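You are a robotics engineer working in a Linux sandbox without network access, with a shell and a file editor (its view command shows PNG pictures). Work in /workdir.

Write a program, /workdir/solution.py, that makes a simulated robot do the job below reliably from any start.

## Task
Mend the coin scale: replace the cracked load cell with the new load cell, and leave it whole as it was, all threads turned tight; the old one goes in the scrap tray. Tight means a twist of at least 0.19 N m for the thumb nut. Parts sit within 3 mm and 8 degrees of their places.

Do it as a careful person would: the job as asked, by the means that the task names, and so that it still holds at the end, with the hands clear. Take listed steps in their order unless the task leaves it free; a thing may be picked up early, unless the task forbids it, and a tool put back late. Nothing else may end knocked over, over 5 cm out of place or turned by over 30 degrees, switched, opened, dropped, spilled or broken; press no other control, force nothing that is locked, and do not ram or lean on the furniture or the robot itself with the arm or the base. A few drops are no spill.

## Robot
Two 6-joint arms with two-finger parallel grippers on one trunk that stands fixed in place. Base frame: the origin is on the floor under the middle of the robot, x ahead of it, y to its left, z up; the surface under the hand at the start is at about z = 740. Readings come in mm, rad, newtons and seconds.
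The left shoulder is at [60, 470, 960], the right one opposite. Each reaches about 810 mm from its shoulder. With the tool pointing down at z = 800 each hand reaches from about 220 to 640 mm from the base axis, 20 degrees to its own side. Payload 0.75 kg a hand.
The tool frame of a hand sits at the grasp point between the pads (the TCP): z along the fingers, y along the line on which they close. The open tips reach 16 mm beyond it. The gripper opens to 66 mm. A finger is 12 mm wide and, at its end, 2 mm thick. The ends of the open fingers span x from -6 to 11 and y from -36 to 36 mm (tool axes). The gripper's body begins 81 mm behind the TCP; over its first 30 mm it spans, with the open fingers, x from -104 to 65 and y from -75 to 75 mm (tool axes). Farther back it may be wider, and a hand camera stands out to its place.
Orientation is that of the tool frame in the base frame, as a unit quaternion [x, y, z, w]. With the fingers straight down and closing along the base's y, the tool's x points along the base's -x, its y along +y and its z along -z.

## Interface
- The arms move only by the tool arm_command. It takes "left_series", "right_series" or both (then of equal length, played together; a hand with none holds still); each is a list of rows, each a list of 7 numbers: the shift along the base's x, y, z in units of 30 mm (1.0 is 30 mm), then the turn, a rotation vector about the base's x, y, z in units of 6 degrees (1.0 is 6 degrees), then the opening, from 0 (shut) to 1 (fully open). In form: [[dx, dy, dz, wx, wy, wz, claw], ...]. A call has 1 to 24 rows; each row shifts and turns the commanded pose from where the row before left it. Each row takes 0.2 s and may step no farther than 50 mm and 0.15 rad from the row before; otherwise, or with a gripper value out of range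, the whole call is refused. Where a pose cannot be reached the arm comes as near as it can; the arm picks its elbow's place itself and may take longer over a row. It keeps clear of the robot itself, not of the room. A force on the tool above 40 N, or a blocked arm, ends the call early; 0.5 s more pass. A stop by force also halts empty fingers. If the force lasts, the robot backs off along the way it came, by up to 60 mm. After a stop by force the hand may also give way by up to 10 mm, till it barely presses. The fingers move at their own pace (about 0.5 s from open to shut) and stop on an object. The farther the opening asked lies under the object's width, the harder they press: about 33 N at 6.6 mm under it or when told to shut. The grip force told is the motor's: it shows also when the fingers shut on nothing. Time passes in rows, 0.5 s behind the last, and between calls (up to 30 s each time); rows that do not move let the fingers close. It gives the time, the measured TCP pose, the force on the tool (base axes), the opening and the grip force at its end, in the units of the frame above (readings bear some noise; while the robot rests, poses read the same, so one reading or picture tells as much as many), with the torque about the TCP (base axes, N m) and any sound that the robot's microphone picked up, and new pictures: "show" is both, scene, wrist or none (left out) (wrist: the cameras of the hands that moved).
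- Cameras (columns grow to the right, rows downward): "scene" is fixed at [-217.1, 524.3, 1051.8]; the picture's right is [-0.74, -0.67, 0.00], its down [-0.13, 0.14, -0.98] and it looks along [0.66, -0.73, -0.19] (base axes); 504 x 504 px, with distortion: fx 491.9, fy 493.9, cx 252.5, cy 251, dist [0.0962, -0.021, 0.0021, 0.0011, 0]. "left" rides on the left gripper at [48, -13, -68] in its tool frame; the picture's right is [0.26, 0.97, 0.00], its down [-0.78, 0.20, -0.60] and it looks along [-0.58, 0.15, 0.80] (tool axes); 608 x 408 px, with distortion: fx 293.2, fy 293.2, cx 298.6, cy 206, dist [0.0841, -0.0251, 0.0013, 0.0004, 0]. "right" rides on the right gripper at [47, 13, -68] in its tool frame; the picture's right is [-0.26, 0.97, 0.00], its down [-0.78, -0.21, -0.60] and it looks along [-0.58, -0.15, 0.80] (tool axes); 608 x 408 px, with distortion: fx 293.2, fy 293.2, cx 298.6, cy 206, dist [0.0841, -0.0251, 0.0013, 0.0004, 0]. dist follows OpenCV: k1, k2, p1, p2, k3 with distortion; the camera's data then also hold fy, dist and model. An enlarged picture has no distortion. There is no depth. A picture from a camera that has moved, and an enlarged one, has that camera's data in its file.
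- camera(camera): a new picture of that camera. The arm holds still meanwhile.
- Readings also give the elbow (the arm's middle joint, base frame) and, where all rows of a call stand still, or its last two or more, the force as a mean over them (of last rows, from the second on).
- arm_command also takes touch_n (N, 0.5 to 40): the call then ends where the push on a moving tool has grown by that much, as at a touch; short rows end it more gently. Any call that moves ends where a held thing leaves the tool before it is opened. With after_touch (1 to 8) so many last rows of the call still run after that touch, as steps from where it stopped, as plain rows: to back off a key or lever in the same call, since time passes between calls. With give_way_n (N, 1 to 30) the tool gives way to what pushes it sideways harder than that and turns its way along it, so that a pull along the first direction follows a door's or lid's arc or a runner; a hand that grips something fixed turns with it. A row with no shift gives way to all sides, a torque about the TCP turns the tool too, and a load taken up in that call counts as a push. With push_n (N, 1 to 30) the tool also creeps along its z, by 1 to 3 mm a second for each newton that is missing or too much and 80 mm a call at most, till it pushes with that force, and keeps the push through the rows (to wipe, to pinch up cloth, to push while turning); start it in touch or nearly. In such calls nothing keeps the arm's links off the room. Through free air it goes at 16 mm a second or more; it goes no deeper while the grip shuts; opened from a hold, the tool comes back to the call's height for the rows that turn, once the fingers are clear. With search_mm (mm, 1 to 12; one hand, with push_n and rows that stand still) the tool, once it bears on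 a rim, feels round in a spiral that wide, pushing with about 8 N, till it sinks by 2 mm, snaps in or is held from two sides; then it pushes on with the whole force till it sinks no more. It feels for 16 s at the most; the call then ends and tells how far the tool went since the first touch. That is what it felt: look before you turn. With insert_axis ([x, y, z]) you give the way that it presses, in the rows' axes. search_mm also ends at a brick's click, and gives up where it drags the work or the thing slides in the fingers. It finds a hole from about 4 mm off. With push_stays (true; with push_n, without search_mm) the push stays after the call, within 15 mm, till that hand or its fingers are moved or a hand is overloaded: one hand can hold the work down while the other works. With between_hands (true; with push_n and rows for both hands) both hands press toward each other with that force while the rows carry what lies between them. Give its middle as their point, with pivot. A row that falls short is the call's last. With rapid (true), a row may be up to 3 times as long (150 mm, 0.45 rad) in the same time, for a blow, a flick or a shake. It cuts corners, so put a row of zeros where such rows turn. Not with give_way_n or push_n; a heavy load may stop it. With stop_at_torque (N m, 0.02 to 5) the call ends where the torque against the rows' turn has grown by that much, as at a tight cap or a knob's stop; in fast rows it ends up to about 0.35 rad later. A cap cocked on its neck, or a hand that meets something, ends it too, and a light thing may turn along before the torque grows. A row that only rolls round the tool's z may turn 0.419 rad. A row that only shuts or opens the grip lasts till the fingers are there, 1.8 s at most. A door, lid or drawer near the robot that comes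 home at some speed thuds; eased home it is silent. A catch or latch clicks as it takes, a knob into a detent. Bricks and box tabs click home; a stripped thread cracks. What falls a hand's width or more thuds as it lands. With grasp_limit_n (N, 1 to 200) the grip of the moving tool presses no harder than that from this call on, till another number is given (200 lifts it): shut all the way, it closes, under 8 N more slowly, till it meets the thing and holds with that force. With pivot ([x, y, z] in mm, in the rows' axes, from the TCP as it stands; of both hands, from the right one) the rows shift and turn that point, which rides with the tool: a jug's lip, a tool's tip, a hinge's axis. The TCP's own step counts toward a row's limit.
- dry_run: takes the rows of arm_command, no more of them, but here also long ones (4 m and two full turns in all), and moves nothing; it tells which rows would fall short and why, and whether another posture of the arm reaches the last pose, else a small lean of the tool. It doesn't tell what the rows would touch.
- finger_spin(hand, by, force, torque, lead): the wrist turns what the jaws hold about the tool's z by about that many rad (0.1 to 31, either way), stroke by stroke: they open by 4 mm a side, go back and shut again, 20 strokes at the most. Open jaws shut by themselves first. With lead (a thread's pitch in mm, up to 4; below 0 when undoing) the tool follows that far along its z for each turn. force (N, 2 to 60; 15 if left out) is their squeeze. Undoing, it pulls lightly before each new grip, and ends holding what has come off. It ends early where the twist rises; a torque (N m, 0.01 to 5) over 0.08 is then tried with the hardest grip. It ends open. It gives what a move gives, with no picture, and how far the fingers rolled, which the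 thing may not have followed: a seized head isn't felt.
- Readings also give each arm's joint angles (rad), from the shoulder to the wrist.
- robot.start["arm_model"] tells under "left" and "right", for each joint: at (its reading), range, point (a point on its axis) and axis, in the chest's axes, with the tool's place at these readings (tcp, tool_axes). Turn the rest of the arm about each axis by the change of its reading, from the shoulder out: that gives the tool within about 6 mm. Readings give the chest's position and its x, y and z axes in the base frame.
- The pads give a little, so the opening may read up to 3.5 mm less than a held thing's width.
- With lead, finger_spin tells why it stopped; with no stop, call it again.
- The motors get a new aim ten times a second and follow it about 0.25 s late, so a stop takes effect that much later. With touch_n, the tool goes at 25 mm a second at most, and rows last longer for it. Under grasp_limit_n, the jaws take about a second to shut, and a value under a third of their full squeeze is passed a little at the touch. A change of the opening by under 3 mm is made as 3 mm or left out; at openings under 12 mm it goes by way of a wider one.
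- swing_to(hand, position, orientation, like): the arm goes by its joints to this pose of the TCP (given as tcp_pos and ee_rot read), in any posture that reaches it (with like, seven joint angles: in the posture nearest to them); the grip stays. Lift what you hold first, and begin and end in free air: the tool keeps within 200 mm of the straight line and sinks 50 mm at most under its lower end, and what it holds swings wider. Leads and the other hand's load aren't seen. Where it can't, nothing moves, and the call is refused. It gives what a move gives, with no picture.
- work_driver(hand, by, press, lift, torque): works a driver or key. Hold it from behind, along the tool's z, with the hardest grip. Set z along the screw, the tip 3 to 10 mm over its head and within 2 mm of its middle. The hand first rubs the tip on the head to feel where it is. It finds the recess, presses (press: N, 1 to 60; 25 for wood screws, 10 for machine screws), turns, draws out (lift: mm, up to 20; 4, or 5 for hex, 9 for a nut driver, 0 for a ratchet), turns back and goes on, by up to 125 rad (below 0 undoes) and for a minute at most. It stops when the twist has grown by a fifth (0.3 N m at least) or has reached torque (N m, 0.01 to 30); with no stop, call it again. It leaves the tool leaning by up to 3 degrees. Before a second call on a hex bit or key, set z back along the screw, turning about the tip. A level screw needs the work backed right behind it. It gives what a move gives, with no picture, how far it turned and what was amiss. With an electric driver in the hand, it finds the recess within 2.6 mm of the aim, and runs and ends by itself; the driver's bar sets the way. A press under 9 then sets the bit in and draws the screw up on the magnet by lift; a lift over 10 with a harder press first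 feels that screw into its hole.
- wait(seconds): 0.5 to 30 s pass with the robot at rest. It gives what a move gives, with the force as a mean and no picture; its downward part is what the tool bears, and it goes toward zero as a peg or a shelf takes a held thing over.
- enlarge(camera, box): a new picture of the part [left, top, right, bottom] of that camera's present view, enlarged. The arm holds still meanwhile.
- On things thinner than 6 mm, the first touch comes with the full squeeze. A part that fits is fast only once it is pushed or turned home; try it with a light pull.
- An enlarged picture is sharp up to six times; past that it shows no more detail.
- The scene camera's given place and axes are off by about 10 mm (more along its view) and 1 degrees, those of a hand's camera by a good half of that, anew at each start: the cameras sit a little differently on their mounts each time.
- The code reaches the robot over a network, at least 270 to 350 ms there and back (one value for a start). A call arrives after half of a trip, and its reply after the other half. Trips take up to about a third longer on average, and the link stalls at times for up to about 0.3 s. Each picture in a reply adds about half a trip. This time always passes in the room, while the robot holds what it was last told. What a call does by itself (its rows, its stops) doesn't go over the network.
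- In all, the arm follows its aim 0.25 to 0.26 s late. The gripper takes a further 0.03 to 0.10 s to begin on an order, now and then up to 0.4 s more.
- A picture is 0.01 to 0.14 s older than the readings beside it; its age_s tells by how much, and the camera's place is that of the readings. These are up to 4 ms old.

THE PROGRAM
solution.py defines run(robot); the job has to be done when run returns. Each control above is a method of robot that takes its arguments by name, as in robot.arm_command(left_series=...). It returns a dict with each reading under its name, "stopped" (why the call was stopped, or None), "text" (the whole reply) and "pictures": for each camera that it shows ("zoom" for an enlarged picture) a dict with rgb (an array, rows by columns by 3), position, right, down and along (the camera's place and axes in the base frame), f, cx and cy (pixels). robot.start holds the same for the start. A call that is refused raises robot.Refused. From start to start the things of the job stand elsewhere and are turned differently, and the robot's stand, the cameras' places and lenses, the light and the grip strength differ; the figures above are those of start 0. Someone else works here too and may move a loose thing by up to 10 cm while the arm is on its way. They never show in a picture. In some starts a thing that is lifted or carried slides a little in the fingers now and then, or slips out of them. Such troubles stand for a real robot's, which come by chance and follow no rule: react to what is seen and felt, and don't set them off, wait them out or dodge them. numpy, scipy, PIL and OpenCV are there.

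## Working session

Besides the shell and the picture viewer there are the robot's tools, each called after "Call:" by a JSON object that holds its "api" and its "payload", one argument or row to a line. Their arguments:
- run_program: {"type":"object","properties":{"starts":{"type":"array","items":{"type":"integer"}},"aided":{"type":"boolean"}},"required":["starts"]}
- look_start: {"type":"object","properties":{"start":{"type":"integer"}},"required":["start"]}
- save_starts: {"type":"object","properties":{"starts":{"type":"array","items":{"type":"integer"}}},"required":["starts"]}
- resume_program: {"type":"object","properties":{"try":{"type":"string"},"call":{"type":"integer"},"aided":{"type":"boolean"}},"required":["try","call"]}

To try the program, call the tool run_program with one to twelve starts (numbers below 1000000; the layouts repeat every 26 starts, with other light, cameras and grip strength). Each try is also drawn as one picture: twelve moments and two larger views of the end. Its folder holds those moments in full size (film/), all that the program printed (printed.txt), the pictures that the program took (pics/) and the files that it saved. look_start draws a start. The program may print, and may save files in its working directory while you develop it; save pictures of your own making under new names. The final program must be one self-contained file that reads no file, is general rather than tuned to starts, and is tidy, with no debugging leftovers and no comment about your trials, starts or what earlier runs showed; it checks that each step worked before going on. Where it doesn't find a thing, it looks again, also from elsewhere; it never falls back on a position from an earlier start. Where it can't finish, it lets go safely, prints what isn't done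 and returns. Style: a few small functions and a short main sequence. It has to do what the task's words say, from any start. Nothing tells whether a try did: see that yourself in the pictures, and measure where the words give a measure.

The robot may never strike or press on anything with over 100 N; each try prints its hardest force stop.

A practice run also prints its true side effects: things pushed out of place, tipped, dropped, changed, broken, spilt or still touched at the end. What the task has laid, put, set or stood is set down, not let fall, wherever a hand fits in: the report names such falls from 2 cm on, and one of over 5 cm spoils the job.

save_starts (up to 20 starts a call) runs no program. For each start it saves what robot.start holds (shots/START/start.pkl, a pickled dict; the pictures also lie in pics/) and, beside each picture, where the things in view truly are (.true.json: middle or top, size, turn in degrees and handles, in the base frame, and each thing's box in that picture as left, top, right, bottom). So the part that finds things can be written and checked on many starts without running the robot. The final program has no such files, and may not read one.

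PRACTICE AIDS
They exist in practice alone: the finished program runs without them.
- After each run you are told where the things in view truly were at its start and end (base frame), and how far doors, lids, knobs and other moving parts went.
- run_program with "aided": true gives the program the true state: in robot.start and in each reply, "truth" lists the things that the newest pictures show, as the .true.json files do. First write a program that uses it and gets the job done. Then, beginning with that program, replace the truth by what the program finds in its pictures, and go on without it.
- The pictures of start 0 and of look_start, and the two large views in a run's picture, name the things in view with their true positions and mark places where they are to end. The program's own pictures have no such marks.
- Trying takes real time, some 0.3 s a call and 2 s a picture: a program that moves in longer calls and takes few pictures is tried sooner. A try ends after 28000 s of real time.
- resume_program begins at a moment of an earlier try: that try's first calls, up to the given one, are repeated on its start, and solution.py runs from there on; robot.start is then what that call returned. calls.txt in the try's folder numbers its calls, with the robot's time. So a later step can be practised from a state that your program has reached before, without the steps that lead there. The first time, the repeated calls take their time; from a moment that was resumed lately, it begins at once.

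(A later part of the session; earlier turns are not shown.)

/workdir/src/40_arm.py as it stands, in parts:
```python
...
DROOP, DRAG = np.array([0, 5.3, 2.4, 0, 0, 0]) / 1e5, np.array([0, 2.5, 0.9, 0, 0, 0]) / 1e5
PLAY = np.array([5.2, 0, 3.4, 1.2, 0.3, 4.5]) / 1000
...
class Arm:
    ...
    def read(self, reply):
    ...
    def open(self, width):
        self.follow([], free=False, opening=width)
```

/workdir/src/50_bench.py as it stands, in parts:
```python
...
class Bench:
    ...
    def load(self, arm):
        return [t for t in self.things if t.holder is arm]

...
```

Call:
{"api": "run_program", "payload": {
  "starts": [40,41,42,43,44,45,46,47,48,49,50,51]
}}

```text
start 40: the program ran to its end; ended at 2223 s after 1401 calls; force stops 1, the hardest at 40 N; side effects: none; picture: runs/020_start40/film.png
truly, at the start (base frame, mm): new load cell middle [366.0, 206.0, 769.0], turned -115.0 degrees; clamp plate middle [458.0, 52.0, 803.0], turned -90.0 degrees; coin scoop middle [458.0, -45.0, 825.0], turned -90.0 degrees; thumb nut middle [430.0, 52.0, 814.0], turned -90.0 degrees; thumb nut middle [486.0, 52.0, 814.0], turned -90.0 degrees; cracked load cell middle [458.0, 7.0, 793.0], turned -90.0 degrees; scrap top [343.0, -270.0, 753.0], turned -90.0 degrees; scrap tray middle [343.0, -270.0, 764.0], turned -90.0 degrees; repair job board middle [413.0, -20.0, 747.0], turned -90.0 degrees; coin scale base middle [458.0, -20.0, 783.0], turned -90.0 degrees; leaflet middle [681.0, -34.0, 873.0], turned -87.0 degrees
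truly, at the end (base frame, mm): new load cell middle [460.0, 6.0, 793.0], turned -91.0 degrees; clamp plate middle [461.0, 51.0, 803.0], turned -90.0 degrees; scoop carrier middle [459.0, -46.0, 809.0], turned -90.0 degrees; coin scoop middle [462.0, -205.0, 762.0], turned -90.0 degrees; thumb nut middle [432.0, 51.0, 814.0], turned -160.0 degrees; thumb nut middle [488.0, 51.0, 814.0], turned 52.0 degrees; cracked load cell middle [345.0, -269.0, 769.0], turned -90.0 degrees; scrap top [345.0, -269.0, 753.0], turned -90.0 degrees; scrap tray middle [345.0, -269.0, 764.0], turned -90.0 degrees
Trouble: the thumb nut is not in the fingers.
Trouble: the thumb nut is nowhere to be seen.
Trouble: the scoop carrier did not go onto its seat.
Trouble: the scoop carrier did not go onto its seat.
Trouble: the scoop carrier did not go onto its seat.
Trouble: the scoop carrier did not go onto its seat.
Trouble: the scoop carrier did not go onto its seat.
Trouble: the scoop carrier did not go onto its seat.
Trouble: the scoop carrier did not go onto its seat.
Trouble: the scoop carrier did not go onto its seat.
Stopped: a step keeps failing. Not done: fit the carrier, fit the scoop

start 41: the program ran to its end; ended at 3129 s after 1161 calls; force stops 4, the hardest at 43 N; side effects: none; picture: runs/020_start41/film.png
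truly, at the start (base frame, mm): new load cell middle [328.0, 215.0, 771.0], turned -90.0 degrees; clamp plate middle [458.0, 52.0, 803.0], turned -90.0 degrees; scoop carrier middle [458.0, -45.0, 809.0], turned -90.0 degrees; coin scoop middle [458.0, -45.0, 825.0], turned -90.0 degrees; thumb nut middle [430.0, 52.0, 814.0], turned -90.0 degrees; thumb nut middle [486.0, 52.0, 814.0], turned -90.0 degrees; cracked load cell middle [458.0, 7.0, 793.0], turned -90.0 degrees; scrap top [343.0, -270.0, 753.0], turned -90.0 degrees; coin scale base middle [458.0, -20.0, 783.0], turned -90.0 degrees; repair job board middle [413.0, -20.0, 747.0], turned -90.0 degrees; scrap tray middle [343.0, -270.0, 764.0], turned -90.0 degrees; leaflet middle [713.0, -26.0, 873.0], turned -87.0 degrees
truly, at the end (base frame, mm): new load cell middle [404.0, 254.0, 771.0], turned -97.0 degrees; clamp plate middle [529.0, 84.0, 803.0], turned -92.0 degrees; scoop carrier middle [416.0, -87.0, 759.0], turned -92.0 degrees; coin scoop middle [525.0, -171.0, 762.0], turned -92.0 degrees; thumb nut middle [431.0, 153.0, 755.0], turned 92.0 degrees; thumb nut middle [557.0, 84.0, 820.0], turned 18.0 degrees; cracked load cell middle [528.0, 39.0, 793.0], turned -92.0 degrees; scrap top [403.0, -234.0, 753.0], turned -92.0 degrees; scrap tray middle [403.0, -234.0, 764.0], turned -92.0 degrees
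Trouble: the thumb nut is not in the fingers.
Trouble: the left hand was stopped on its way.
Trouble: the thumb nut is nowhere to be seen.
Trouble: the thumb nut is not in the fingers.
Trouble: the thumb nut is not where it was.
Trouble: the thumb nut is not in the fingers.
Trouble: the clamp plate is not in the fingers.
Trouble: the clamp plate is nowhere to be seen.
Trouble: the clamp plate is nowhere to be seen.
Trouble: the clamp plate is nowhere to be seen.
Trouble: the clamp plate is nowhere to be seen.
Trouble: the clamp plate is nowhere to be seen.
Trouble: the clamp plate is not in the fingers.
Trouble: the clamp plate is not in the fingers.
Stopped: a step keeps failing. Not done: take off the plate, scrap the cracked cell, fit the new cell, fit the plate, screw on one nut, screw on the other nut, tighten the nuts, fit the carrier, fit the scoop

start 42: the program ran to its end; ended at 1255 s after 620 calls; force stops 0; side effects: none; picture: runs/020_start42/film.png
truly, at the start (base frame, mm): new load cell middle [416.0, 202.0, 765.0], turned -179.0 degrees; clamp plate middle [458.0, 52.0, 803.0], turned -90.0 degrees; scoop carrier middle [458.0, -45.0, 809.0], turned -90.0 degrees; coin scoop middle [458.0, -45.0, 825.0], turned -90.0 degrees; thumb nut middle [430.0, 52.0, 814.0], turned -90.0 degrees; thumb nut middle [486.0, 52.0, 814.0], turned -90.0 degrees; cracked load cell middle [458.0, 7.0, 793.0], turned -90.0 degrees; scrap top [343.0, -270.0, 753.0], turned -90.0 degrees; scrap tray middle [343.0, -270.0, 764.0], turned -90.0 degrees; coin scale base middle [458.0, -20.0, 783.0], turned -90.0 degrees; repair job board middle [413.0, -20.0, 747.0], turned -90.0 degrees; leaflet middle [708.0, 79.0, 873.0], turned -93.0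 degrees
truly, at the end (base frame, mm): new load cell middle [462.0, 7.0, 793.0], turned -89.0 degrees; clamp plate middle [461.0, 52.0, 803.0], turned -90.0 degrees; scoop carrier middle [428.0, -350.0, 759.0], turned -91.0 degrees; coin scoop middle [466.0, -205.0, 762.0], turned -90.0 degrees; thumb nut middle [433.0, 52.0, 815.0], turned 168.0 degrees; thumb nut middle [489.0, 52.0, 814.0], turned -115.0 degrees; cracked load cell middle [345.0, -270.0, 769.0], turned 90.0 degrees; scrap top [344.0, -271.0, 753.0], turned -90.0 degrees; scrap tray middle [344.0, -271.0, 764.0], turned -90.0 degrees
Trouble: the thumb nut did not go onto its seat.
Trouble: the scoop carrier is not where it was.
Trouble: neither hand can move the scoop carrier.
Trouble: neither hand can move the scoop carrier.
Trouble: neither hand can move the scoop carrier.
Trouble: neither hand can move the scoop carrier.
Trouble: neither hand can move the scoop carrier.
Trouble: neither hand can move the scoop carrier.
Trouble: neither hand can move the scoop carrier.
Stopped: a step keeps failing. Not done: fit the carrier, fit the scoop

start 43: the program ran to its end; ended at 681 s after 202 calls; force stops 0; side effects: none; picture: runs/020_start43/film.png
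truly, at the start (base frame, mm): new load cell middle [401.0, 155.0, 765.0], turned 83.0 degrees; clamp plate middle [458.0, 2.0, 803.0], turned -90.0 degrees; coin scoop middle [458.0, -95.0, 825.0], turned -90.0 degrees; thumb nut middle [430.0, 2.0, 814.0], turned -90.0 degrees; thumb nut middle [486.0, 2.0, 814.0], turned -90.0 degrees; cracked load cell middle [458.0, -43.0, 793.0], turned -90.0 degrees; scrap top [343.0, -320.0, 753.0], turned -90.0 degrees; scrap tray middle [343.0, -320.0, 764.0], turned -90.0 degrees; coin scale base middle [458.0, -70.0, 783.0], turned -90.0 degrees; repair job board middle [413.0, -70.0, 747.0], turned -90.0 degrees
truly, at the end (base frame, mm): new load cell middle [401.0, 155.0, 765.0], turned 83.0 degrees; clamp plate middle [458.0, 2.0, 803.0], turned -90.0 degrees; scoop carrier middle [463.0, -95.0, 809.0], turned -86.0 degrees; coin scoop middle [463.0, -254.0, 762.0], turned -90.0 degrees; thumb nut middle [430.0, 2.0, 814.0], turned -90.0 degrees; thumb nut middle [486.0, 2.0, 814.0], turned -90.0 degrees; cracked load cell middle [460.0, -43.0, 793.0], turned -87.0 degrees; scrap top [343.0, -320.0, 753.0], turned -90.0 degrees; scrap tray middle [343.0, -320.0, 764.0], turned -90.0 degrees
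Trouble: the scoop carrier is not in the fingers.
Trouble: the scoop carrier is not in the fingers.
Trouble: the scoop carrier is not in the fingers.
Trouble: the scoop carrier is not in the fingers.
Trouble: the scoop carrier is not in the fingers.
Trouble: the scoop carrier is not in the fingers.
Trouble: the scoop carrier is not in the fingers.
Trouble: neither hand can move the scoop carrier.
Stopped: a step keeps failing. Not done: take off the carrier, undo one nut, undo the other nut, take off the plate, scrap the cracked cell, fit the new cell, fit the plate, screw on one nut, screw on the other nut, tighten the nuts, fit the carrier, fit the scoop

start 44: the program ran to its end; ended at 1510 s after 516 calls; force stops 0; side effects: none; picture: runs/020_start44/film.png
truly, at the start (base frame, mm): new load cell middle [323.0, 197.0, 771.0], turned -69.0 degrees; clamp plate middle [458.0, 52.0, 803.0], turned -90.0 degrees; scoop carrier middle [458.0, -45.0, 809.0], turned -90.0 degrees; coin scoop middle [458.0, -45.0, 825.0], turned -90.0 degrees; thumb nut middle [430.0, 52.0, 814.0], turned -90.0 degrees; thumb nut middle [486.0, 52.0, 814.0], turned -90.0 degrees; cracked load cell middle [458.0, 7.0, 793.0], turned -90.0 degrees; scrap top [343.0, -270.0, 753.0], turned -90.0 degrees; scrap tray middle [343.0, -270.0, 764.0], turned -90.0 degrees; repair job board middle [413.0, -20.0, 747.0], turned -90.0 degrees; coin scale base middle [458.0, -20.0, 783.0], turned -90.0 degrees; leaflet middle [724.0, 98.0, 873.0], turned -88.0 degrees
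truly, at the end (base frame, mm): new load cell middle [323.0, 197.0, 771.0], turned -69.0 degrees; clamp plate middle [459.0, 52.0, 804.0], turned -90.0 degrees; scoop carrier middle [455.0, -299.0, 759.0], turned -90.0 degrees; coin scoop middle [462.0, -205.0, 762.0], turned -90.0 degrees; thumb nut middle [452.0, 131.0, 755.0], turned 120.0 degrees; thumb nut middle [487.0, 52.0, 819.0], turned -137.0 degrees; cracked load cell middle [459.0, 7.0, 793.0], turned -90.0 degrees; scrap top [343.0, -270.0, 753.0], turned -90.0 degrees; scrap tray middle [343.0, -270.0, 764.0], turned -90.0 degrees
Trouble: the thumb nut is not in the fingers.
Trouble: the thumb nut is nowhere to be seen.
Trouble: the thumb nut is nowhere to be seen.
Trouble: the thumb nut is nowhere to be seen.
Trouble: the thumb nut is nowhere to be seen.
Trouble: neither hand can move the thumb nut.
Trouble: neither hand can move the thumb nut.
Trouble: neither hand can move the thumb nut.
Stopped: a step keeps failing. Not done: undo the other nut, take off the plate, scrap the cracked cell, fit the new cell, fit the plate, screw on one nut, screw on the other nut, tighten the nuts, fit the carrier, fit the scoop

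start 45: the program ran to its end; ended at 1699 s after 644 calls; force stops 0; side effects: none; picture: runs/020_start45/film.png
truly, at the start (base frame, mm): new load cell middle [472.0, 97.0, 765.0], turned -106.0 degrees; clamp plate middle [508.0, -48.0, 803.0], turned -90.0 degrees; coin scoop middle [508.0, -145.0, 825.0], turned -90.0 degrees; thumb nut middle [480.0, -48.0, 814.0], turned -90.0 degrees; thumb nut middle [536.0, -48.0, 814.0], turned -90.0 degrees; cracked load cell middle [508.0, -93.0, 793.0], turned -90.0 degrees; scrap top [393.0, -370.0, 753.0], turned -90.0 degrees; scrap tray middle [393.0, -370.0, 764.0], turned -90.0 degrees; repair job board middle [463.0, -120.0, 747.0], turned -90.0 degrees; coin scale base middle [508.0, -120.0, 783.0], turned -90.0 degrees
truly, at the end (base frame, mm): new load cell middle [472.0, 97.0, 765.0], turned -106.0 degrees; clamp plate middle [508.0, -48.0, 804.0], turned -90.0 degrees; scoop carrier middle [503.0, -281.0, 759.0], turned -90.0 degrees; coin scoop middle [374.0, -160.0, 762.0], turned -90.0 degrees; thumb nut middle [557.0, -279.0, 755.0], turned 125.0 degrees; thumb nut middle [537.0, -48.0, 818.0], turned -95.0 degrees; cracked load cell middle [509.0, -93.0, 793.0], turned -89.0 degrees; scrap top [393.0, -370.0, 753.0], turned -90.0 degrees; scrap tray middle [393.0, -370.0, 764.0], turned -90.0 degrees
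Trouble: the thumb nut is not in the fingers.
Trouble: the thumb nut is nowhere to be seen.
Trouble: the thumb nut is nowhere to be seen.
Trouble: the thumb nut is nowhere to be seen.
Trouble: the thumb nut is nowhere to be seen.
Trouble: the thumb nut is nowhere to be seen.
Trouble: the thumb nut is nowhere to be seen.
Trouble: the thumb nut is nowhere to be seen.
Stopped: a step keeps failing. Not done: undo the other nut, take off the plate, scrap the cracked cell, fit the new cell, fit the plate, screw on one nut, screw on the other nut, tighten the nuts, fit the carrier, fit the scoop

start 46: the program ran to its end; ended at 1918 s after 690 calls; force stops 1, the hardest at 47 N; side effects: none; picture: runs/020_start46/film.png
truly, at the start (base frame, mm): new load cell middle [421.0, 140.0, 765.0], turned -56.0 degrees; clamp plate middle [458.0, 2.0, 803.0], turned -90.0 degrees; coin scoop middle [458.0, -95.0, 825.0], turned -90.0 degrees; thumb nut middle [430.0, 2.0, 814.0], turned -90.0 degrees; thumb nut middle [486.0, 2.0, 814.0], turned -90.0 degrees; cracked load cell middle [458.0, -43.0, 793.0], turned -90.0 degrees; scrap top [343.0, -320.0, 753.0], turned -90.0 degrees; scrap tray middle [343.0, -320.0, 764.0], turned -90.0 degrees; coin scale base middle [458.0, -70.0, 783.0], turned -90.0 degrees; repair job board middle [413.0, -70.0, 747.0], turned -90.0 degrees; leaflet middle [724.0, -99.0, 873.0], turned -92.0 degrees; duster middle [718.0, -398.0, 761.0], its own corners [[657.0, -425.0, 741.0], [623.0, -349.0, 744.0], [732.0, -449.0, 782.0], [773.0, -482.0, 741.0]], 21% lying open
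truly, at the end (base frame, mm): new load cell middle [422.0, 141.0, 765.0], turned -56.0 degrees; clamp plate middle [460.0, 4.0, 804.0], turned -89.0 degrees; scoop carrier middle [343.0, -157.0, 759.0], turned -90.0 degrees; coin scoop middle [463.0, -253.0, 762.0], turned -90.0 degrees; thumb nut middle [507.0, 89.0, 755.0], turned 80.0 degrees; thumb nut middle [488.0, 4.0, 817.0], turned 147.0 degrees; cracked load cell middle [462.0, -41.0, 793.0], turned -88.0 degrees; scrap top [344.0, -319.0, 753.0], turned -90.0 degrees; scrap tray middle [344.0, -319.0, 764.0], turned -90.0 degrees
Trouble: the thumb nut is not in the fingers.
Trouble: the thumb nut is nowhere to be seen.
Trouble: the thumb nut is nowhere to be seen.
Trouble: the right hand was stopped on its way.
Trouble: the thumb nut is nowhere to be seen.
Trouble: the thumb nut is not in the fingers.
Trouble: the thumb nut is nowhere to be seen.
Trouble: the thumb nut is nowhere to be seen.
Stopped: a step keeps failing. Not done: undo the other nut, take off the plate, scrap the cracked cell, fit the new cell, fit the plate, screw on one nut, screw on the other nut, tighten the nuts, fit the carrier, fit the scoop

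start 47: the simulator could not run this start; take another

start 48: the program ran to its end; ended at 1169 s after 543 calls; force stops 0; side effects: none; picture: runs/020_start48/film.png
truly, at the start (base frame, mm): new load cell middle [376.0, 313.0, 769.0], turned -151.0 degrees; clamp plate middle [458.0, 152.0, 803.0], turned -90.0 degrees; coin scoop middle [458.0, 55.0, 825.0], turned -90.0 degrees; thumb nut middle [430.0, 152.0, 814.0], turned -90.0 degrees; thumb nut middle [486.0, 152.0, 814.0], turned -90.0 degrees; cracked load cell middle [458.0, 107.0, 793.0], turned -90.0 degrees; scrap top [343.0, -170.0, 753.0], turned -90.0 degrees; scrap tray middle [343.0, -170.0, 764.0], turned -90.0 degrees; repair job board middle [413.0, 80.0, 747.0], turned -90.0 degrees; coin scale base middle [458.0, 80.0, 783.0], turned -90.0 degrees; leaflet middle [710.0, 155.0, 873.0], turned -87.0 degrees
truly, at the end (base frame, mm): new load cell middle [457.0, 108.0, 793.0], turned -90.0 degrees; clamp plate middle [456.0, 153.0, 803.0], turned -90.0 degrees; scoop carrier middle [457.0, 56.0, 809.0], turned -85.0 degrees; coin scoop middle [326.0, 191.0, 762.0], turned -90.0 degrees; thumb nut middle [429.0, 153.0, 814.0], turned 104.0 degrees; thumb nut middle [485.0, 153.0, 814.0], turned 128.0 degrees; cracked load cell middle [342.0, -167.0, 769.0], turned -90.0 degrees; scrap top [343.0, -170.0, 753.0], turned -90.0 degrees; scrap tray middle [343.0, -170.0, 764.0], turned -90.0 degrees
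Trouble: the thumb nuts do not sit tight on the plate.
Trouble: the scoop carrier does not sit right.
Trouble: neither hand can move the scoop carrier.
Trouble: neither hand can move the scoop carrier.
Trouble: neither hand can move the scoop carrier.
Trouble: neither hand can move the scoop carrier.
Trouble: neither hand can move the scoop carrier.
Trouble: neither hand can move the scoop carrier.
Trouble: neither hand can move the scoop carrier.
Stopped: a step keeps failing. Not done: fit the carrier, fit the scoop

start 49: the program ran to its end; ended at 1235 s after 674 calls; force stops 0; side effects: none; picture: runs/020_start49/film.png
truly, at the start (base frame, mm): new load cell middle [413.0, 212.0, 765.0], turned 177.0 degrees; clamp plate middle [458.0, 52.0, 803.0], turned -90.0 degrees; coin scoop middle [458.0, -45.0, 825.0], turned -90.0 degrees; thumb nut middle [430.0, 52.0, 814.0], turned -90.0 degrees; thumb nut middle [486.0, 52.0, 814.0], turned -90.0 degrees; cracked load cell middle [458.0, 7.0, 793.0], turned -90.0 degrees; scrap top [343.0, -270.0, 753.0], turned -90.0 degrees; scrap tray middle [343.0, -270.0, 764.0], turned -90.0 degrees; repair job board middle [413.0, -20.0, 747.0], turned -90.0 degrees; coin scale base middle [458.0, -20.0, 783.0], turned -90.0 degrees
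truly, at the end (base frame, mm): new load cell middle [457.0, 9.0, 793.0], turned -90.0 degrees; clamp plate middle [457.0, 54.0, 803.0], turned -90.0 degrees; scoop carrier middle [457.0, -43.0, 809.0], turned -91.0 degrees; coin scoop middle [458.0, -42.0, 825.0], turned -91.0 degrees; thumb nut middle [429.0, 54.0, 814.0], turned 108.0 degrees; thumb nut middle [485.0, 54.0, 814.0], turned 39.0 degrees; cracked load cell middle [345.0, -266.0, 769.0], turned -90.0 degrees; scrap top [344.0, -268.0, 753.0], turned -90.0 degrees; scrap tray middle [344.0, -268.0, 764.0], turned -90.0 degrees
Trouble: the scoop carrier did not go onto its seat.

start 50: the program ran to its end; ended at 1841 s after 687 calls; force stops 0; side effects: none; picture: runs/020_start50/film.png
truly, at the start (base frame, mm): new load cell middle [302.0, 184.0, 765.0], turned 38.0 degrees; clamp plate middle [458.0, 52.0, 803.0], turned -90.0 degrees; scoop carrier middle [458.0, -45.0, 809.0], turned -90.0 degrees; coin scoop middle [458.0, -45.0, 825.0], turned -90.0 degrees; thumb nut middle [430.0, 52.0, 814.0], turned -90.0 degrees; thumb nut middle [486.0, 52.0, 814.0], turned -90.0 degrees; cracked load cell middle [458.0, 7.0, 793.0], turned -90.0 degrees; scrap top [343.0, -270.0, 753.0], turned -90.0 degrees; repair job board middle [413.0, -20.0, 747.0], turned -90.0 degrees; coin scale base middle [458.0, -20.0, 783.0], turned -90.0 degrees; scrap tray middle [343.0, -270.0, 764.0], turned -90.0 degrees; leaflet middle [704.0, 0.0, 873.0], turned -97.0 degrees
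truly, at the end (base frame, mm): clamp plate middle [460.0, 51.0, 804.0], turned -90.0 degrees; scoop carrier middle [456.0, -301.0, 759.0], turned -90.0 degrees; coin scoop middle [467.0, -204.0, 762.0], turned -89.0 degrees; thumb nut middle [456.0, 129.0, 755.0], turned 122.0 degrees; thumb nut middle [488.0, 51.0, 818.0], turned 15.0 degrees; cracked load cell middle [460.0, 6.0, 793.0], turned -90.0 degrees; scrap top [343.0, -270.0, 753.0], turned -90.0 degrees; scrap tray middle [343.0, -270.0, 764.0], turned -90.0 degrees
Trouble: the thumb nut is not in the fingers.
Trouble: the thumb nut is nowhere to be seen.
Trouble: the thumb nut is nowhere to be seen.
Trouble: the thumb nut is nowhere to be seen.
Trouble: the thumb nut is nowhere to be seen.
Trouble: the thumb nut is nowhere to be seen.
Trouble: the thumb nut is nowhere to be seen.
Trouble: the thumb nut is nowhere to be seen.
Stopped: a step keeps failing. Not done: undo the other nut, take off the plate, scrap the cracked cell, fit the new cell, fit the plate, screw on one nut, screw on the other nut, tighten the nuts, fit the carrier, fit the scoop

start 51: the program ran to its end; ended at 2095 s after 854 calls; force stops 3, the hardest at 40 N; side effects: none; picture: runs/020_start51/film.png
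truly, at the start (base frame, mm): new load cell middle [413.0, 191.0, 765.0], turned -87.0 degrees; clamp plate middle [458.0, 52.0, 803.0], turned -90.0 degrees; scoop carrier middle [458.0, -45.0, 809.0], turned -90.0 degrees; coin scoop middle [458.0, -45.0, 825.0], turned -90.0 degrees; thumb nut middle [430.0, 52.0, 814.0], turned -90.0 degrees; thumb nut middle [486.0, 52.0, 814.0], turned -90.0 degrees; cracked load cell middle [458.0, 7.0, 793.0], turned -90.0 degrees; scrap top [343.0, -270.0, 753.0], turned -90.0 degrees; scrap tray middle [343.0, -270.0, 764.0], turned -90.0 degrees; coin scale base middle [458.0, -20.0, 783.0], turned -90.0 degrees; repair job board middle [413.0, -20.0, 747.0], turned -90.0 degrees
truly, at the end (base frame, mm): new load cell middle [463.0, 3.0, 793.0], turned -88.0 degrees; clamp plate middle [462.0, 48.0, 804.0], turned -89.0 degrees; scoop carrier middle [457.0, -302.0, 759.0], turned -90.0 degrees; coin scoop middle [465.0, -206.0, 762.0], turned -90.0 degrees; thumb nut middle [475.0, 128.0, 755.0], turned 130.0 degrees; thumb nut middle [490.0, 48.0, 818.0], turned 96.0 degrees; cracked load cell middle [345.0, -273.0, 769.0], turned -91.0 degrees; scrap top [345.0, -272.0, 753.0], turned -90.0 degrees; scrap tray middle [345.0, -272.0, 764.0], turned -90.0 degrees
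Trouble: the new load cell does not sit right.
Trouble: the thumb nut is not in the fingers.
Trouble: the thumb nut is nowhere to be seen.
Trouble: the thumb nut is nowhere to be seen.
Trouble: the thumb nut is nowhere to be seen.
Trouble: the thumb nut is nowhere to be seen.
Trouble: the left hand was stopped on its way.
Trouble: the left hand was stopped on its way.
Trouble: the thumb nut is nowhere to be seen.
Stopped: a step keeps failing. Not done: screw on one nut, screw on the other nut, tighten the nuts, fit the carrier, fit the scoop
```

```bash
cd /workdir; for n in 40 41 44 45 46 50 51; do echo == $n; awk '/TROUBLE the thumb nut is not in/{print;exit} {print}' runs/020_start$n/log.txt | grep -E 'SPINNER|HEIGHT|TROUBLE|^.{0,14} open' | tail -n 16 | cut -c1-150 | awk '/HEIGHT/{printf "H%s ",$4;next} /open/{printf "w%s ",$7;next} {print}' ; done
```

```text
== 40
w24.7 H3.15 w24.3 H2.79 w24.8 H2.27 w24.5 H2.30 w24.5 H1.86 w24.8 H1.34 w24.5 H1.06 w19.0 [370 743s] TROUBLE the thumb nut is not in the fingers ['attempt', 'attempt', 'screw_on', 'run_down', 'stroke', 'check_grip', 'lose']
== 41
H3.18 H4.16 H4.95 H6.33 H5.75 H6.99 [116 257s] SPINNER left lean 0 span 320 middle 315
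H-0.36 H0.72 H1.20 H1.61 H3.06 H4.02 H4.80 H5.40 [157 348s] TROUBLE the thumb nut is not in the fingers ['run', 'attempt', 'attempt', 'unscrew', 'undo', 'check_grip', 'lose']
== 44
H6.57 [116 247s] SPINNER left lean 8 span 160 middle 320
H-0.17 H0.35 H0.86 H1.30 H1.74 H2.26 H2.74 H3.16 H3.42 H3.87 H4.41 H4.75 H5.19 [168 390s] TROUBLE the thumb nut is not in the fingers ['run', 'attempt', 'attempt', 'unscrew', 'undo', 'check_grip', 'lose']
== 45
H0.03 H-0.15 H0.05 H0.84 H1.32 H1.75 H1.98 H2.03 H1.96 H2.40 H2.57 H2.91 H2.94 H3.26 H3.99 [194 384s] TROUBLE the thumb nut is not in the fingers ['run', 'attempt', 'attempt', 'unscrew', 'undo', 'check_grip', 'lose']
== 46
H6.10 H6.48 H6.42 H6.39 [149 347s] SPINNER left lean 26 span 120 middle 310
H0.48 H0.51 H0.99 H1.25 H1.63 H2.07 H2.39 H2.63 H3.05 H3.29 [198 456s] TROUBLE the thumb nut is not in the fingers ['run', 'attempt', 'attempt', 'unscrew', 'undo', 'check_grip', 'lose']
== 50
H5.50 H6.62 H6.07 H6.80 [132 258s] SPINNER left lean 8 span 150 middle 315
H-0.97 H-0.58 H0.68 H1.03 H1.36 H1.81 H2.53 H2.58 H3.06 H3.64 [175 365s] TROUBLE the thumb nut is not in the fingers ['run', 'attempt', 'attempt', 'unscrew', 'undo', 'check_grip', 'lose']
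== 51
w24.6 H6.17 w24.6 H5.75 w24.3 H5.54 w24.8 H5.41 w24.6 H5.12 w24.3 H4.67 w24.3 H3.47 w0.0 [366 757s] TROUBLE the thumb nut is not in the fingers ['attempt', 'attempt', 'screw_on', 'run_down', 'stroke', 'check_grip', 'lose']
```

```bash
cd /workdir; for n in 44 45 50; do echo == $n; awk '/TROUBLE the thumb nut is not in/{print;exit} {print}' runs/020_start$n/log.txt | grep -v '  scale' | tail -n 14 | cut -c1-230; done
```

```text
== 44
[161 370s]   spot thumb nut  True share 0.75 n 114 moved [ 0.06  0.46  0.33 -0.04 -0.24  0.  ] at [28.09 72.45 63.55 -0.04 -0.24  0.  ]
[161 370s] HEIGHT 4.75 True yaw 240.00501858639157
[162 376s] move left 18 to [26.8  70.92 85.72] err [-0.05  0.17  2.21 -0.11  0.16 -0.43] off [  8. -16.  -5.  -1.  -5.  14.] F [-9.2 10.9  2.3] M [-0.15 -0.04 -0.09] w 24.6 {'opening': 0} 
[162 376s] SWING 160 step 9 down 0.0 -> yaw 399.5 off [ 0.04  0.15  3.04 -0.01  0.15  0.  ]
[163 380s] move left 14 to [28.83 73.45 87.94] err [-0.53 -0.13  0.89  0.16  0.19  0.18] off [ -4. -24.   5.   5. -12. -10.] F [-9.9  7.5  0. ] M [ 0.02 -0.03  0.05] w 37.6 {'opening': np.float64(38.0)} 
[163 380s] SWING -160 step 12 down 0.0 -> yaw 240.2 off [-0.53 -0.12  3.93  0.16  0.19  0.  ]
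[164 380s]   spot thumb nut  True share 0.74 n 114 moved [ 0.16  0.45  0.44 -0.14 -0.2   0.  ] at [28.18 72.43 63.99 -0.14 -0.2   0.  ]
[164 380s] HEIGHT 5.19 True yaw 240.1846606993739
[165 382s] move left 1 to [28.86 73.45 85.34] err [ 1.72 -0.87  2.25 -0.45 -0.51 -0.21] off [  2. -18.   0.   3.  -1.  -3.] F [-4.3  4.6  0.8] M [-0.05 -0.02  0.07] w 37.6  
[166 383s] move left 1 to [28.88 73.48 85.34] err [ 0.48  0.08 -2.25  0.18  0.15 -0.08] off [  2. -30.  19.   6. -10.   6.] F [ 3.  -1.5  0.8] M [ 0.04  0.03 -0.07] w 37.6  
[167 384s] move left 1 to [28.96 73.45 85.34] err [ 0.92 -0.72  3.75 -0.07 -0.29 -0.16] off [  1. -57.  18.   8. -18.   7.] F [-1.4  0.3 -3.4] M [ 0.02 -0.05  0.01] w 37.6  
[168 390s] move left 18 to [26.67 70.72 89.12] err [ 1.62 -0.53  4.51 -0.32 -0.06 -0.42] off [  9. -27.  18.   0. -19.  16.] F [-7.9  9.4  1. ] M [-0.03 -0.01 -0.08] w 0.0 {'opening': 0} 
[168 390s] SWING 160 step 9 down 0.0 -> yaw 399.6 off [ 1.57 -0.75  8.29 -0.18 -0.04 -0.  ]
[168 390s] TROUBLE the thumb nut is not in the fingers ['run', 'attempt', 'attempt', 'unscrew', 'undo', 'check_grip', 'lose']
== 45
[186 368s] move right 1 to [24.03 72.81 84.14] err [ 2.03  2.24  6.38  0.69 -0.59  0.03] off [ -1. -17.   7.  -7.  -6.  10.] F [1.6 0.9 1.7] M [0.   0.05 0.03] w 37.8  
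[187 369s] move right 1 to [24.07 72.84 84.15] err [ 0.26 -0.22 -0.81 -0.16 -0.04 -0.13] off [ -2. -24.   3.  -1. -11.   2.] F [-6.  -6.2  0.4] M [-0.08 -0.02 -0.01] w 37.8  
[188 373s] move right 13 to [28.7  68.03 82.91] err [ 3.42  4.86  9.6   1.   -1.82 -0.89] off [-12.   2. -29.   2.  27. -11.] F [-6.6 -3.5  2.1] M [ 0.05 -0.09 -0.12] w 24.5 {'opening': 0} 
[188 373s] SWING 110 step 9 down 0.0 -> yaw 459.1 off [ 3.47  4.95  8.33  1.08 -1.87 -0.  ]
[189 376s] move right 10 to [23.96 72.71 92.51] err [ 0.99  1.7   2.55  0.07 -0.36  0.04] off [  2. -27.   8.  -2. -16.   9.] F [-7.5 -7.7  0.9] M [-0.04  0.02  0.02] w 38.5 {'opening': np.float64(38.0)} 
[189 376s] SWING -109 step 12 down 0.0 -> yaw 350.0 off [ 0.99  1.71 10.88  0.07 -0.36 -0.  ]
[190 376s]   spot thumb nut  True share 0.66 n 116 moved [ 0.03  0.22  0.73 -0.05 -0.82  0.  ] at [28.12 72.21 62.79 -0.05 -0.82  0.  ]
[190 376s] HEIGHT 3.99 True yaw 350.03901107954204
[191 378s] move right 1 to [23.99 72.91 84.93] err [ 1.33  2.51  3.62  0.84 -0.5   0.09] off [ -2. -18.  -1.  -5.  -3.   7.] F [-2.  -2.7  1.7] M [-0.03  0.02  0.03] w 38.5  
[192 379s] move right 1 to [23.98 72.9  84.93] err [ 1.46  0.6  -1.26  0.04 -0.28 -0.06] off [ -2. -27.  10.  -2.  -4.   2.] F [3.2 4.1 1.8] M [-0.02  0.07  0.  ] w 38.5  
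[193 380s] move right 1 to [24.04 72.96 83.72] err [ 1.36  1.47 11.22  0.45 -0.32 -0.17] off [ -2. -39.  26.  -3. -27.   3.] F [-8.9 -8.8  0. ] M [ 0.02 -0.06 -0.05] w 38.5  
[194 384s] move right 13 to [28.94 68.   95.29] err [ 6.37  1.74 13.09  1.31 -1.87 -0.97] off [ -4.   4. -20.  -1.  19.  -5.] F [-7.6 -5.6  5.1] M [-0.01 -0.07 -0.05] w 0.0 {'opening': 0} 
[194 384s] SWING 110 step 9 down 0.0 -> yaw 459.0 off [ 6.67  1.79 23.48  1.31 -1.92 -0.  ]
[194 384s] TROUBLE the thumb nut is not in the fingers ['run', 'attempt', 'attempt', 'unscrew', 'undo', 'check_grip', 'lose']
== 50
[168 346s]   spot thumb nut  True share 0.72 n 116 moved [ 0.42  0.17  0.48  0.16 -0.51 -0.  ] at [28.47 72.18 61.86  0.16 -0.51 -0.  ]
[168 346s] HEIGHT 3.06 True yaw 239.9675144456036
[169 352s] move left 17 to [26.88 70.93 84.17] err [ 1.61  0.32  3.19 -0.3   0.23 -0.29] off [  9. -44.  44.  -5. -36.  10.] F [-10.2  12.7   3. ] M [-0.06  0.09 -0.04] w 24.1 {'opening': 0} 
[169 352s] SWING 150 step 9 down 0.0 -> yaw 389.6 off [ 1.94  0.08  4.15 -0.31  0.09 -0.  ]
[170 356s] move left 13 to [28.84 73.45 87.36] err [ 1.23 -2.8   1.81 -0.35 -0.14 -0.02] off [ -7. -56.  64.   2. -39. -13.] F [-9.6  7.5 -0.1] M [ 0.01 -0.02  0.04] w 38.3 {'opening': np.float64(38.0)} 
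[170 356s] SWING -150 step 12 down 0.0 -> yaw 240.0 off [ 1.23 -2.8   5.96 -0.35 -0.14 -0.  ]
[171 356s]   spot thumb nut  True share 0.73 n 116 moved [ 0.44  0.25  0.58  0.3  -0.35  0.  ] at [28.48 72.28 62.44  0.3  -0.35  0.  ]
[171 356s] HEIGHT 3.64 True yaw 239.98090128720804
[172 358s] move left 1 to [28.93 73.27 83.81] err [ 4.09 -3.72  3.78 -1.02 -1.13 -0.35] off [ -1. -53.  51.   0. -24.  -6.] F [ 4.8 -3.7  0.9] M [0.   0.09 0.06] w 38.3  
[173 359s] move left 1 to [29.01 73.21 83.83] err [ 2.58 -2.16  6.62 -0.38 -0.57 -0.17] off [ -1. -63.  80.   4. -49.   1.] F [-9.2  7.7 -0.9] M [ 0.   -0.09 -0.05] w 38.3  
[174 360s] move left 1 to [29.1  73.09 83.8 ] err [ 4.92 -4.31  6.94 -1.31 -1.49  0.29] off [ -1. -48.  43.   4. -18.  -2.] F [ 4.  -3.6  1.4] M [ 0.    0.06 -0.04] w 38.3  
[175 365s] move left 17 to [26.72 71.07 90.94] err [ 2.1  -4.2   8.49 -1.29 -0.51 -0.76] off [  5. -43.  44.  -8. -27.  13.] F [-8.3  9.7 -0.2] M [-0.02 -0.04 -0.04] w 0.0 {'opening': 0} 
[175 365s] SWING 150 step 9 down 0.0 -> yaw 389.2 off [ 2.28 -4.32 15.65 -1.31 -0.52 -0.  ]
[175 365s] TROUBLE the thumb nut is not in the fingers ['run', 'attempt', 'attempt', 'unscrew', 'undo', 'check_grip', 'lose']
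```

```bash
cd /workdir; cat > tools/moves.py <<'EOF'
"""moves.py RUN a b : joint-level view of the moves"""
import sys,glob,pickle,numpy as np
np.set_printoptions(suppress=True,precision=1,linewidth=220,formatter={'float':lambda v:'%5.0f'%v})
L=pickle.load(open(sorted(glob.glob(f'/workdir/runs/{sys.argv[1]}*'))[0]+'/log.pkl','rb'));prev=None
for e in L:
    if e['kind']=='move' and int(sys.argv[2])<=e['call']<=int(sys.argv[3]):
        print(e['call'],e['hand'][0],'n%-2d'%e['n'],'q',(e['q'][:5]*1000),'miss',(e['q']-e['goal'])[:5]*1000,'off',(e['aim']-e['q'])[:5]*1000,'sag',e['sag'][1:3]*1000,'lag',e['lag'][1:3],'dz%5.1f'%(e['J'][2]@(e['q']-e['goal'])),'Fz%5.1f'%e['F'][2],'w%.0f'%e['width'],'F' if e['free'] else '')
EOF
python3 tools/moves.py 020_start50 132 175
```

```text
133 l n16 q [  750  1093   457    82  1554] miss [    2    39   -76    -5    39] off [    4   -62    74     7   -43] sag [  -14    26] lag [    1    -1] dz -0.5 Fz -0.1 w38 F
135 l n2  q [  750  1086   506    87  1512] miss [    2    14   -33    -1    17] off [   -5   -77    58     6   -29] sag [  -17    33] lag [   -1     1] dz  1.5 Fz -0.5 w38 F
136 l n1  q [  751  1082   514    83  1512] miss [    1    -4     7     3    -8] off [   -0   -48    19    -0   -13] sag [  -17    33] lag [   -0     0] dz  0.2 Fz -1.0 w38 F
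138 l n2  q [  751  1074   575    82  1456] miss [    2    -3     1    -8    -1] off [   -7   -61    31    10   -15] sag [  -17    33] lag [   -1     1] dz  1.2 Fz -1.5 w38 F
139 l n7  q [  758   979   762    64  1302] miss [   -2    -1     1     4     1] off [    7   -62    31    -2   -16] sag [  -17    33] lag [   -1     1] dz  0.5 Fz -0.7 w24 
140 l n14 q [  839  1063   594  -172  1443] miss [   -3    -4     5     8    -2] off [    8   -30    14    -6   -12] sag [  -17    33] lag [    1    -1] dz  0.5 Fz  1.6 w24 
141 l n13 q [  750  1071   577    87  1454] miss [    2     1    -3    -1     0] off [   -7   -35    23     5   -15] sag [  -17    33] lag [    1    -1] dz  0.4 Fz  0.4 w38 F
143 l n17 q [  838  1067   580  -176  1452] miss [   -5    -3     0     7    -3] off [    9   -31    19    -4   -12] sag [  -17    33] lag [    1    -1] dz  1.6 Fz  1.2 w24 
144 l n13 q [  748  1070   571    87  1463] miss [    0     3    -8    -1     5] off [   -6   -37    28     6   -20] sag [  -18    35] lag [    1    -1] dz  0.5 Fz  0.1 w38 F
146 l n1  q [  749  1078   561    86  1461] miss [    1     3   -10    -0     1] off [   -1   -39    38     4   -21] sag [  -19    35] lag [    1     0] dz  1.4 Fz  2.3 w38 F
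147 l n1  q [  748  1078   562    84  1465] miss [   -1     0     1    -0    -3] off [    0   -52    27     2   -16] sag [  -19    35] lag [   -0     0] dz -0.5 Fz -1.1 w38 F
148 l n17 q [  841  1054   607  -174  1433] miss [   -2   -14    24     8   -17] off [    7   -21    -2    -6     0] sag [  -19    35] lag [    1    -1] dz  1.0 Fz -0.1 w24 
149 l n13 q [  748  1067   576    90  1457] miss [   -1    -2    -0     3    -1] off [   -5   -33    22     2   -16] sag [  -18    35] lag [    1    -1] dz  1.5 Fz  0.2 w38 F
151 l n1  q [  746  1074   577    87  1454] miss [   -1     2     0    -2    -2] off [    1   -35    28     3   -15] sag [  -18    35] lag [    1     0] dz -1.0 Fz  0.7 w38 F
152 l n17 q [  843  1074   577  -176  1453] miss [   -0     4    -7     7     5] off [    5   -39    29    -5   -22] sag [  -18    35] lag [    1    -1] dz -0.4 Fz  1.4 w24 
153 l n13 q [  751  1074   578    85  1452] miss [    2     2    -3    -2     0] off [   -8   -37    25     6   -17] sag [  -19    36] lag [    1    -1] dz -0.2 Fz -0.3 w38 F
155 l n1  q [  751  1073   572    79  1456] miss [   -0     3    -5    -1     1] off [   -1   -64    34     5   -18] sag [  -20    36] lag [   -1     0] dz  0.0 Fz -1.2 w38 F
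156 l n17 q [  840  1070   577  -172  1456] miss [   -3     0    -4    11     5] off [    7   -37    26    -8   -22] sag [  -20    36] lag [    1    -1] dz  0.5 Fz  0.3 w24 
157 l n13 q [  750  1075   561    85  1464] miss [    1     4   -14    -1     7] off [   -7   -41    36     6   -23] sag [  -20    39] lag [    1    -1] dz  1.5 Fz  0.8 w38 F
159 l n1  q [  749  1078   549    86  1475] miss [   -1     3   -13     2     5] off [   -0   -56    44     3   -26] sag [  -20    39] lag [   -0     0] dz  2.2 Fz -0.7 w38 F
160 l n1  q [  749  1092   531    85  1484] miss [   -0     8   -18    -0     6] off [   -1   -46    49     4   -30] sag [  -22    39] lag [    1     0] dz  0.3 Fz  0.5 w38 F
161 l n1  q [  748  1100   501    86  1502] miss [   -0     8   -30     1    11] off [   -1   -62    61     4   -38] sag [  -22    39] lag [   -0     0] dz  4.4 Fz -0.7 w38 F
162 l n17 q [  839  1061   576  -179  1455] miss [   -4   -10    16     3   -19] off [    8   -29     9     0    -6] sag [  -22    39] lag [    1    -1] dz  1.0 Fz -0.4 w24 
163 l n13 q [  748  1069   559    87  1469] miss [   -1     3    -6     1    -3] off [   -6   -42    31     5   -22] sag [  -23    40] lag [    1    -1] dz  0.1 Fz -0.5 w38 F
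165 l n1  q [  748  1077   563    89  1459] miss [    0    -2     4     5    -5] off [   -1   -39    29    -1   -18] sag [  -23    40] lag [    1     0] dz  0.0 Fz -0.2 w38 F
166 l n17 q [  839  1097   525  -175  1484] miss [   -3    15   -29     7    17] off [    7   -55    55    -4   -40] sag [  -23    40] lag [    1    -1] dz -0.7 Fz -1.2 w24 
167 l n13 q [  747  1083   546    89  1470] miss [   -1     6   -17     3     5] off [   -5   -45    43     3   -28] sag [  -24    40] lag [    1    -1] dz  1.8 Fz  0.0 w38 F
169 l n17 q [  837  1079   543  -175  1475] miss [   -5     3   -17     7    12] off [    9   -44    44    -5   -36] sag [  -24    40] lag [    1    -1] dz  3.1 Fz  3.0 w24 
170 l n13 q [  749  1094   508    88  1497] miss [    1    16   -37     3    15] off [   -7   -56    64     2   -39] sag [  -27    40] lag [    1    -1] dz  1.8 Fz -0.1 w38 F
172 l n1  q [  749  1106   489    82  1492] miss [   -0     3   -19     0   -10] off [   -1   -53    51     0   -24] sag [  -29    40] lag [    1     0] dz  3.9 Fz  0.9 w38 F
173 l n1  q [  750  1125   441    80  1538] miss [    0    13   -48    -2    23] off [   -1   -63    80     4   -49] sag [  -32    40] lag [    1     0] dz  6.7 Fz -0.9 w38 F
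174 l n1  q [  750  1130   431    80  1529] miss [    0    -6   -11    -1   -19] off [   -1   -48    43     4   -18] sag [  -32    40] lag [    1     0] dz  7.1 Fz  1.4 w38 F
175 l n17 q [  840  1070   521  -171  1485] miss [   -1    -6   -18     9    -1] off [    5   -43    44    -8   -27] sag [  -32    40] lag [    1    -1] dz  8.5 Fz -0.2 w0 
```

```bash
cd /workdir; cat > tmp/a1.py <<'EOF'
exec(open('/workdir/tools/dev.py').read())
np.set_printoptions(formatter={'float':lambda v:'%6.1f'%v})
for d in sorted(glob.glob('/workdir/runs/020_*')):
    if not os.path.exists(d+'/log.pkl'): continue
    L=pickle.load(open(d+'/log.pkl','rb'))
    for h in ('left','right'):
        R=[]
        for e in L:
            if e['kind']=='move' and e['hand']==h and e['free'] and not e['stop'] and e['n']>5:
                lev=e['J'][2];u=e['q']-e['aim']+DROOP*lev+e['lag']*(PLAY+DRAG*abs(lev));R.append(np.r_[e['q'][2],u*1000])
        R=np.array(R);s=''
        for a,b in ((0,.55),(.55,.65),(.65,.8),(.8,1.2),(1.2,1.7),(1.7,3)):
            m=(R[:,0]>a)&(R[:,0]<=b)
            s+=' | %3d %4.0f±%2.0f %4.0f±%2.0f'%(m.sum(),R[m,2].mean(),R[m,2].std(),R[m,3].mean(),R[m,3].std()) if m.sum()>1 else ' |'+' '*20
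        print(d[-2:],h[0],s)
EOF
python3 tmp/a1.py
```

```text
40 l  |  19    4± 9   -8±19 |  18   -2± 8   -0±18 |   5   -2± 3    7± 7 |  23   -6± 5   10±10 |  15   -3± 5    5± 7 |  13    1± 4    4± 4
40 r  |                     |   2    4± 1   -9± 7 |   7  -13± 7   25±17 |   6   -2± 3    1± 4 |  17   -2± 5    4±10 |  22    1± 3    3± 6
41 l  |  11  147±265 -291±457 |   2  -15±25   25±42 |   7   12±173   24±305 |  68 -122±141  230±220 |  86  -51±152  109±179 |  98  -36±314   42±135
41 r  |  13  389±312 -578±479 |                     |   2  336±331 -545±532 |  21   37±272   49±440 |  32   40±292   27±413 | 187   71±767   23±330
42 l  |   7   -1±11    1±21 |  29  -11± 7   23±14 |   2   -4±10   15±23 |  22   -2± 3    4± 7 |   9   -4± 6    3±10 |   4   -0± 2   -0± 6
42 r  |                     |                     |                     |   3   -2± 4    3± 7 |   7    4± 2   -6± 3 |  13    3± 4   -4± 4
43 l  |                     |                     |                     |   2    2± 1   -4± 4 |   2    0± 2    3± 3 |   2    2± 0   -1± 0
43 r  |                     |                     |                     |  25  -10± 5   18±10 |  22   -7± 5   15±10 |   7   -5± 6    8± 7
44 l  |   2    7±11  -18±20 |  22    2± 6   -7±10 |   2    4± 0   -6± 3 |  28    0± 5   -3±10 |  35    1± 3   -2± 5 |  35    1± 3   -0± 4
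44 r  |   4    4± 5  -11±10 |   5    5± 2   -9± 4 |                     |   6   -2± 2    1± 4 |  26   -1± 2    0± 4 |  56    2± 3    0± 3
45 l  |                     |                     |  13   -1± 5    1± 9 |  29    1± 3    2± 6 |  22   -0± 3    4± 5 |  23    2± 3    2± 2
45 r  |                     |  14   10± 7  -21±14 |  15    1± 5   -4±10 |  16    2± 5   -5± 8 |  63    0± 4   -3± 6 |  75    0± 3    1± 4
46 l  |  16   57±187 -121±321 |  18   -6±14   15±25 |   6   16± 9  -26±16 |  12    3± 8    0±14 |  31    8±38    4±52 |  63  -75±290  165±378
46 r  |   4  655±400 -1046±601 |                     |   9   22±43   13±91 |  13  105±210  -83±225 |  45   14±25   15±40 |  74   81±170  -27±120
48 l  |                     |                     |   3    7±14  -25±31 |  24   -5± 6    3±13 |  36   -6± 5    4± 8 |  14   -3± 5   -3±10
48 r  |                     |                     |   2   -9± 3   14± 7 |   3   -3± 3    6± 6 |   5   -1± 4    5± 5 |   5   -2± 4    7± 3
49 l  |  15  -24±53   43±81 |   5   -8± 7   18±11 |  21  -19± 8   36±12 |  22   -8± 6   11±14 |  13   -4± 5    8±10 |   4   -5± 3    7± 5
49 r  |                     |                     |                     |   4   -1± 6   -0±10 |   6    1± 4   -2± 7 |   7    2± 4   -2± 4
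50 l  |  17   38±11  -74±19 |  14   25± 9  -48±17 |                     |  40   13± 6  -25± 9 |  49    9± 5  -14± 7 |  53    9± 5   -7± 5
50 r  |   7   -4± 7   11±14 |                     |                     |   9   -2± 6    2±12 |  40   -0± 3    3± 6 |  75   -0± 3    6± 6
51 l  |  24  112±163 -212±304 |  16   -6±80  -20±77 |   5  108±336  -91±324 |  21    8±76   -1±123 |  49  -89±286  152±440 |  95   -4±233   72±277
51 r  |   5   10± 8  -19±14 |   5   12± 8  -18±14 |   2   -2± 3    2± 7 |   7    4± 4   -8± 6 |  30    3± 4   -2± 5 |  57    4± 5    2± 4
```

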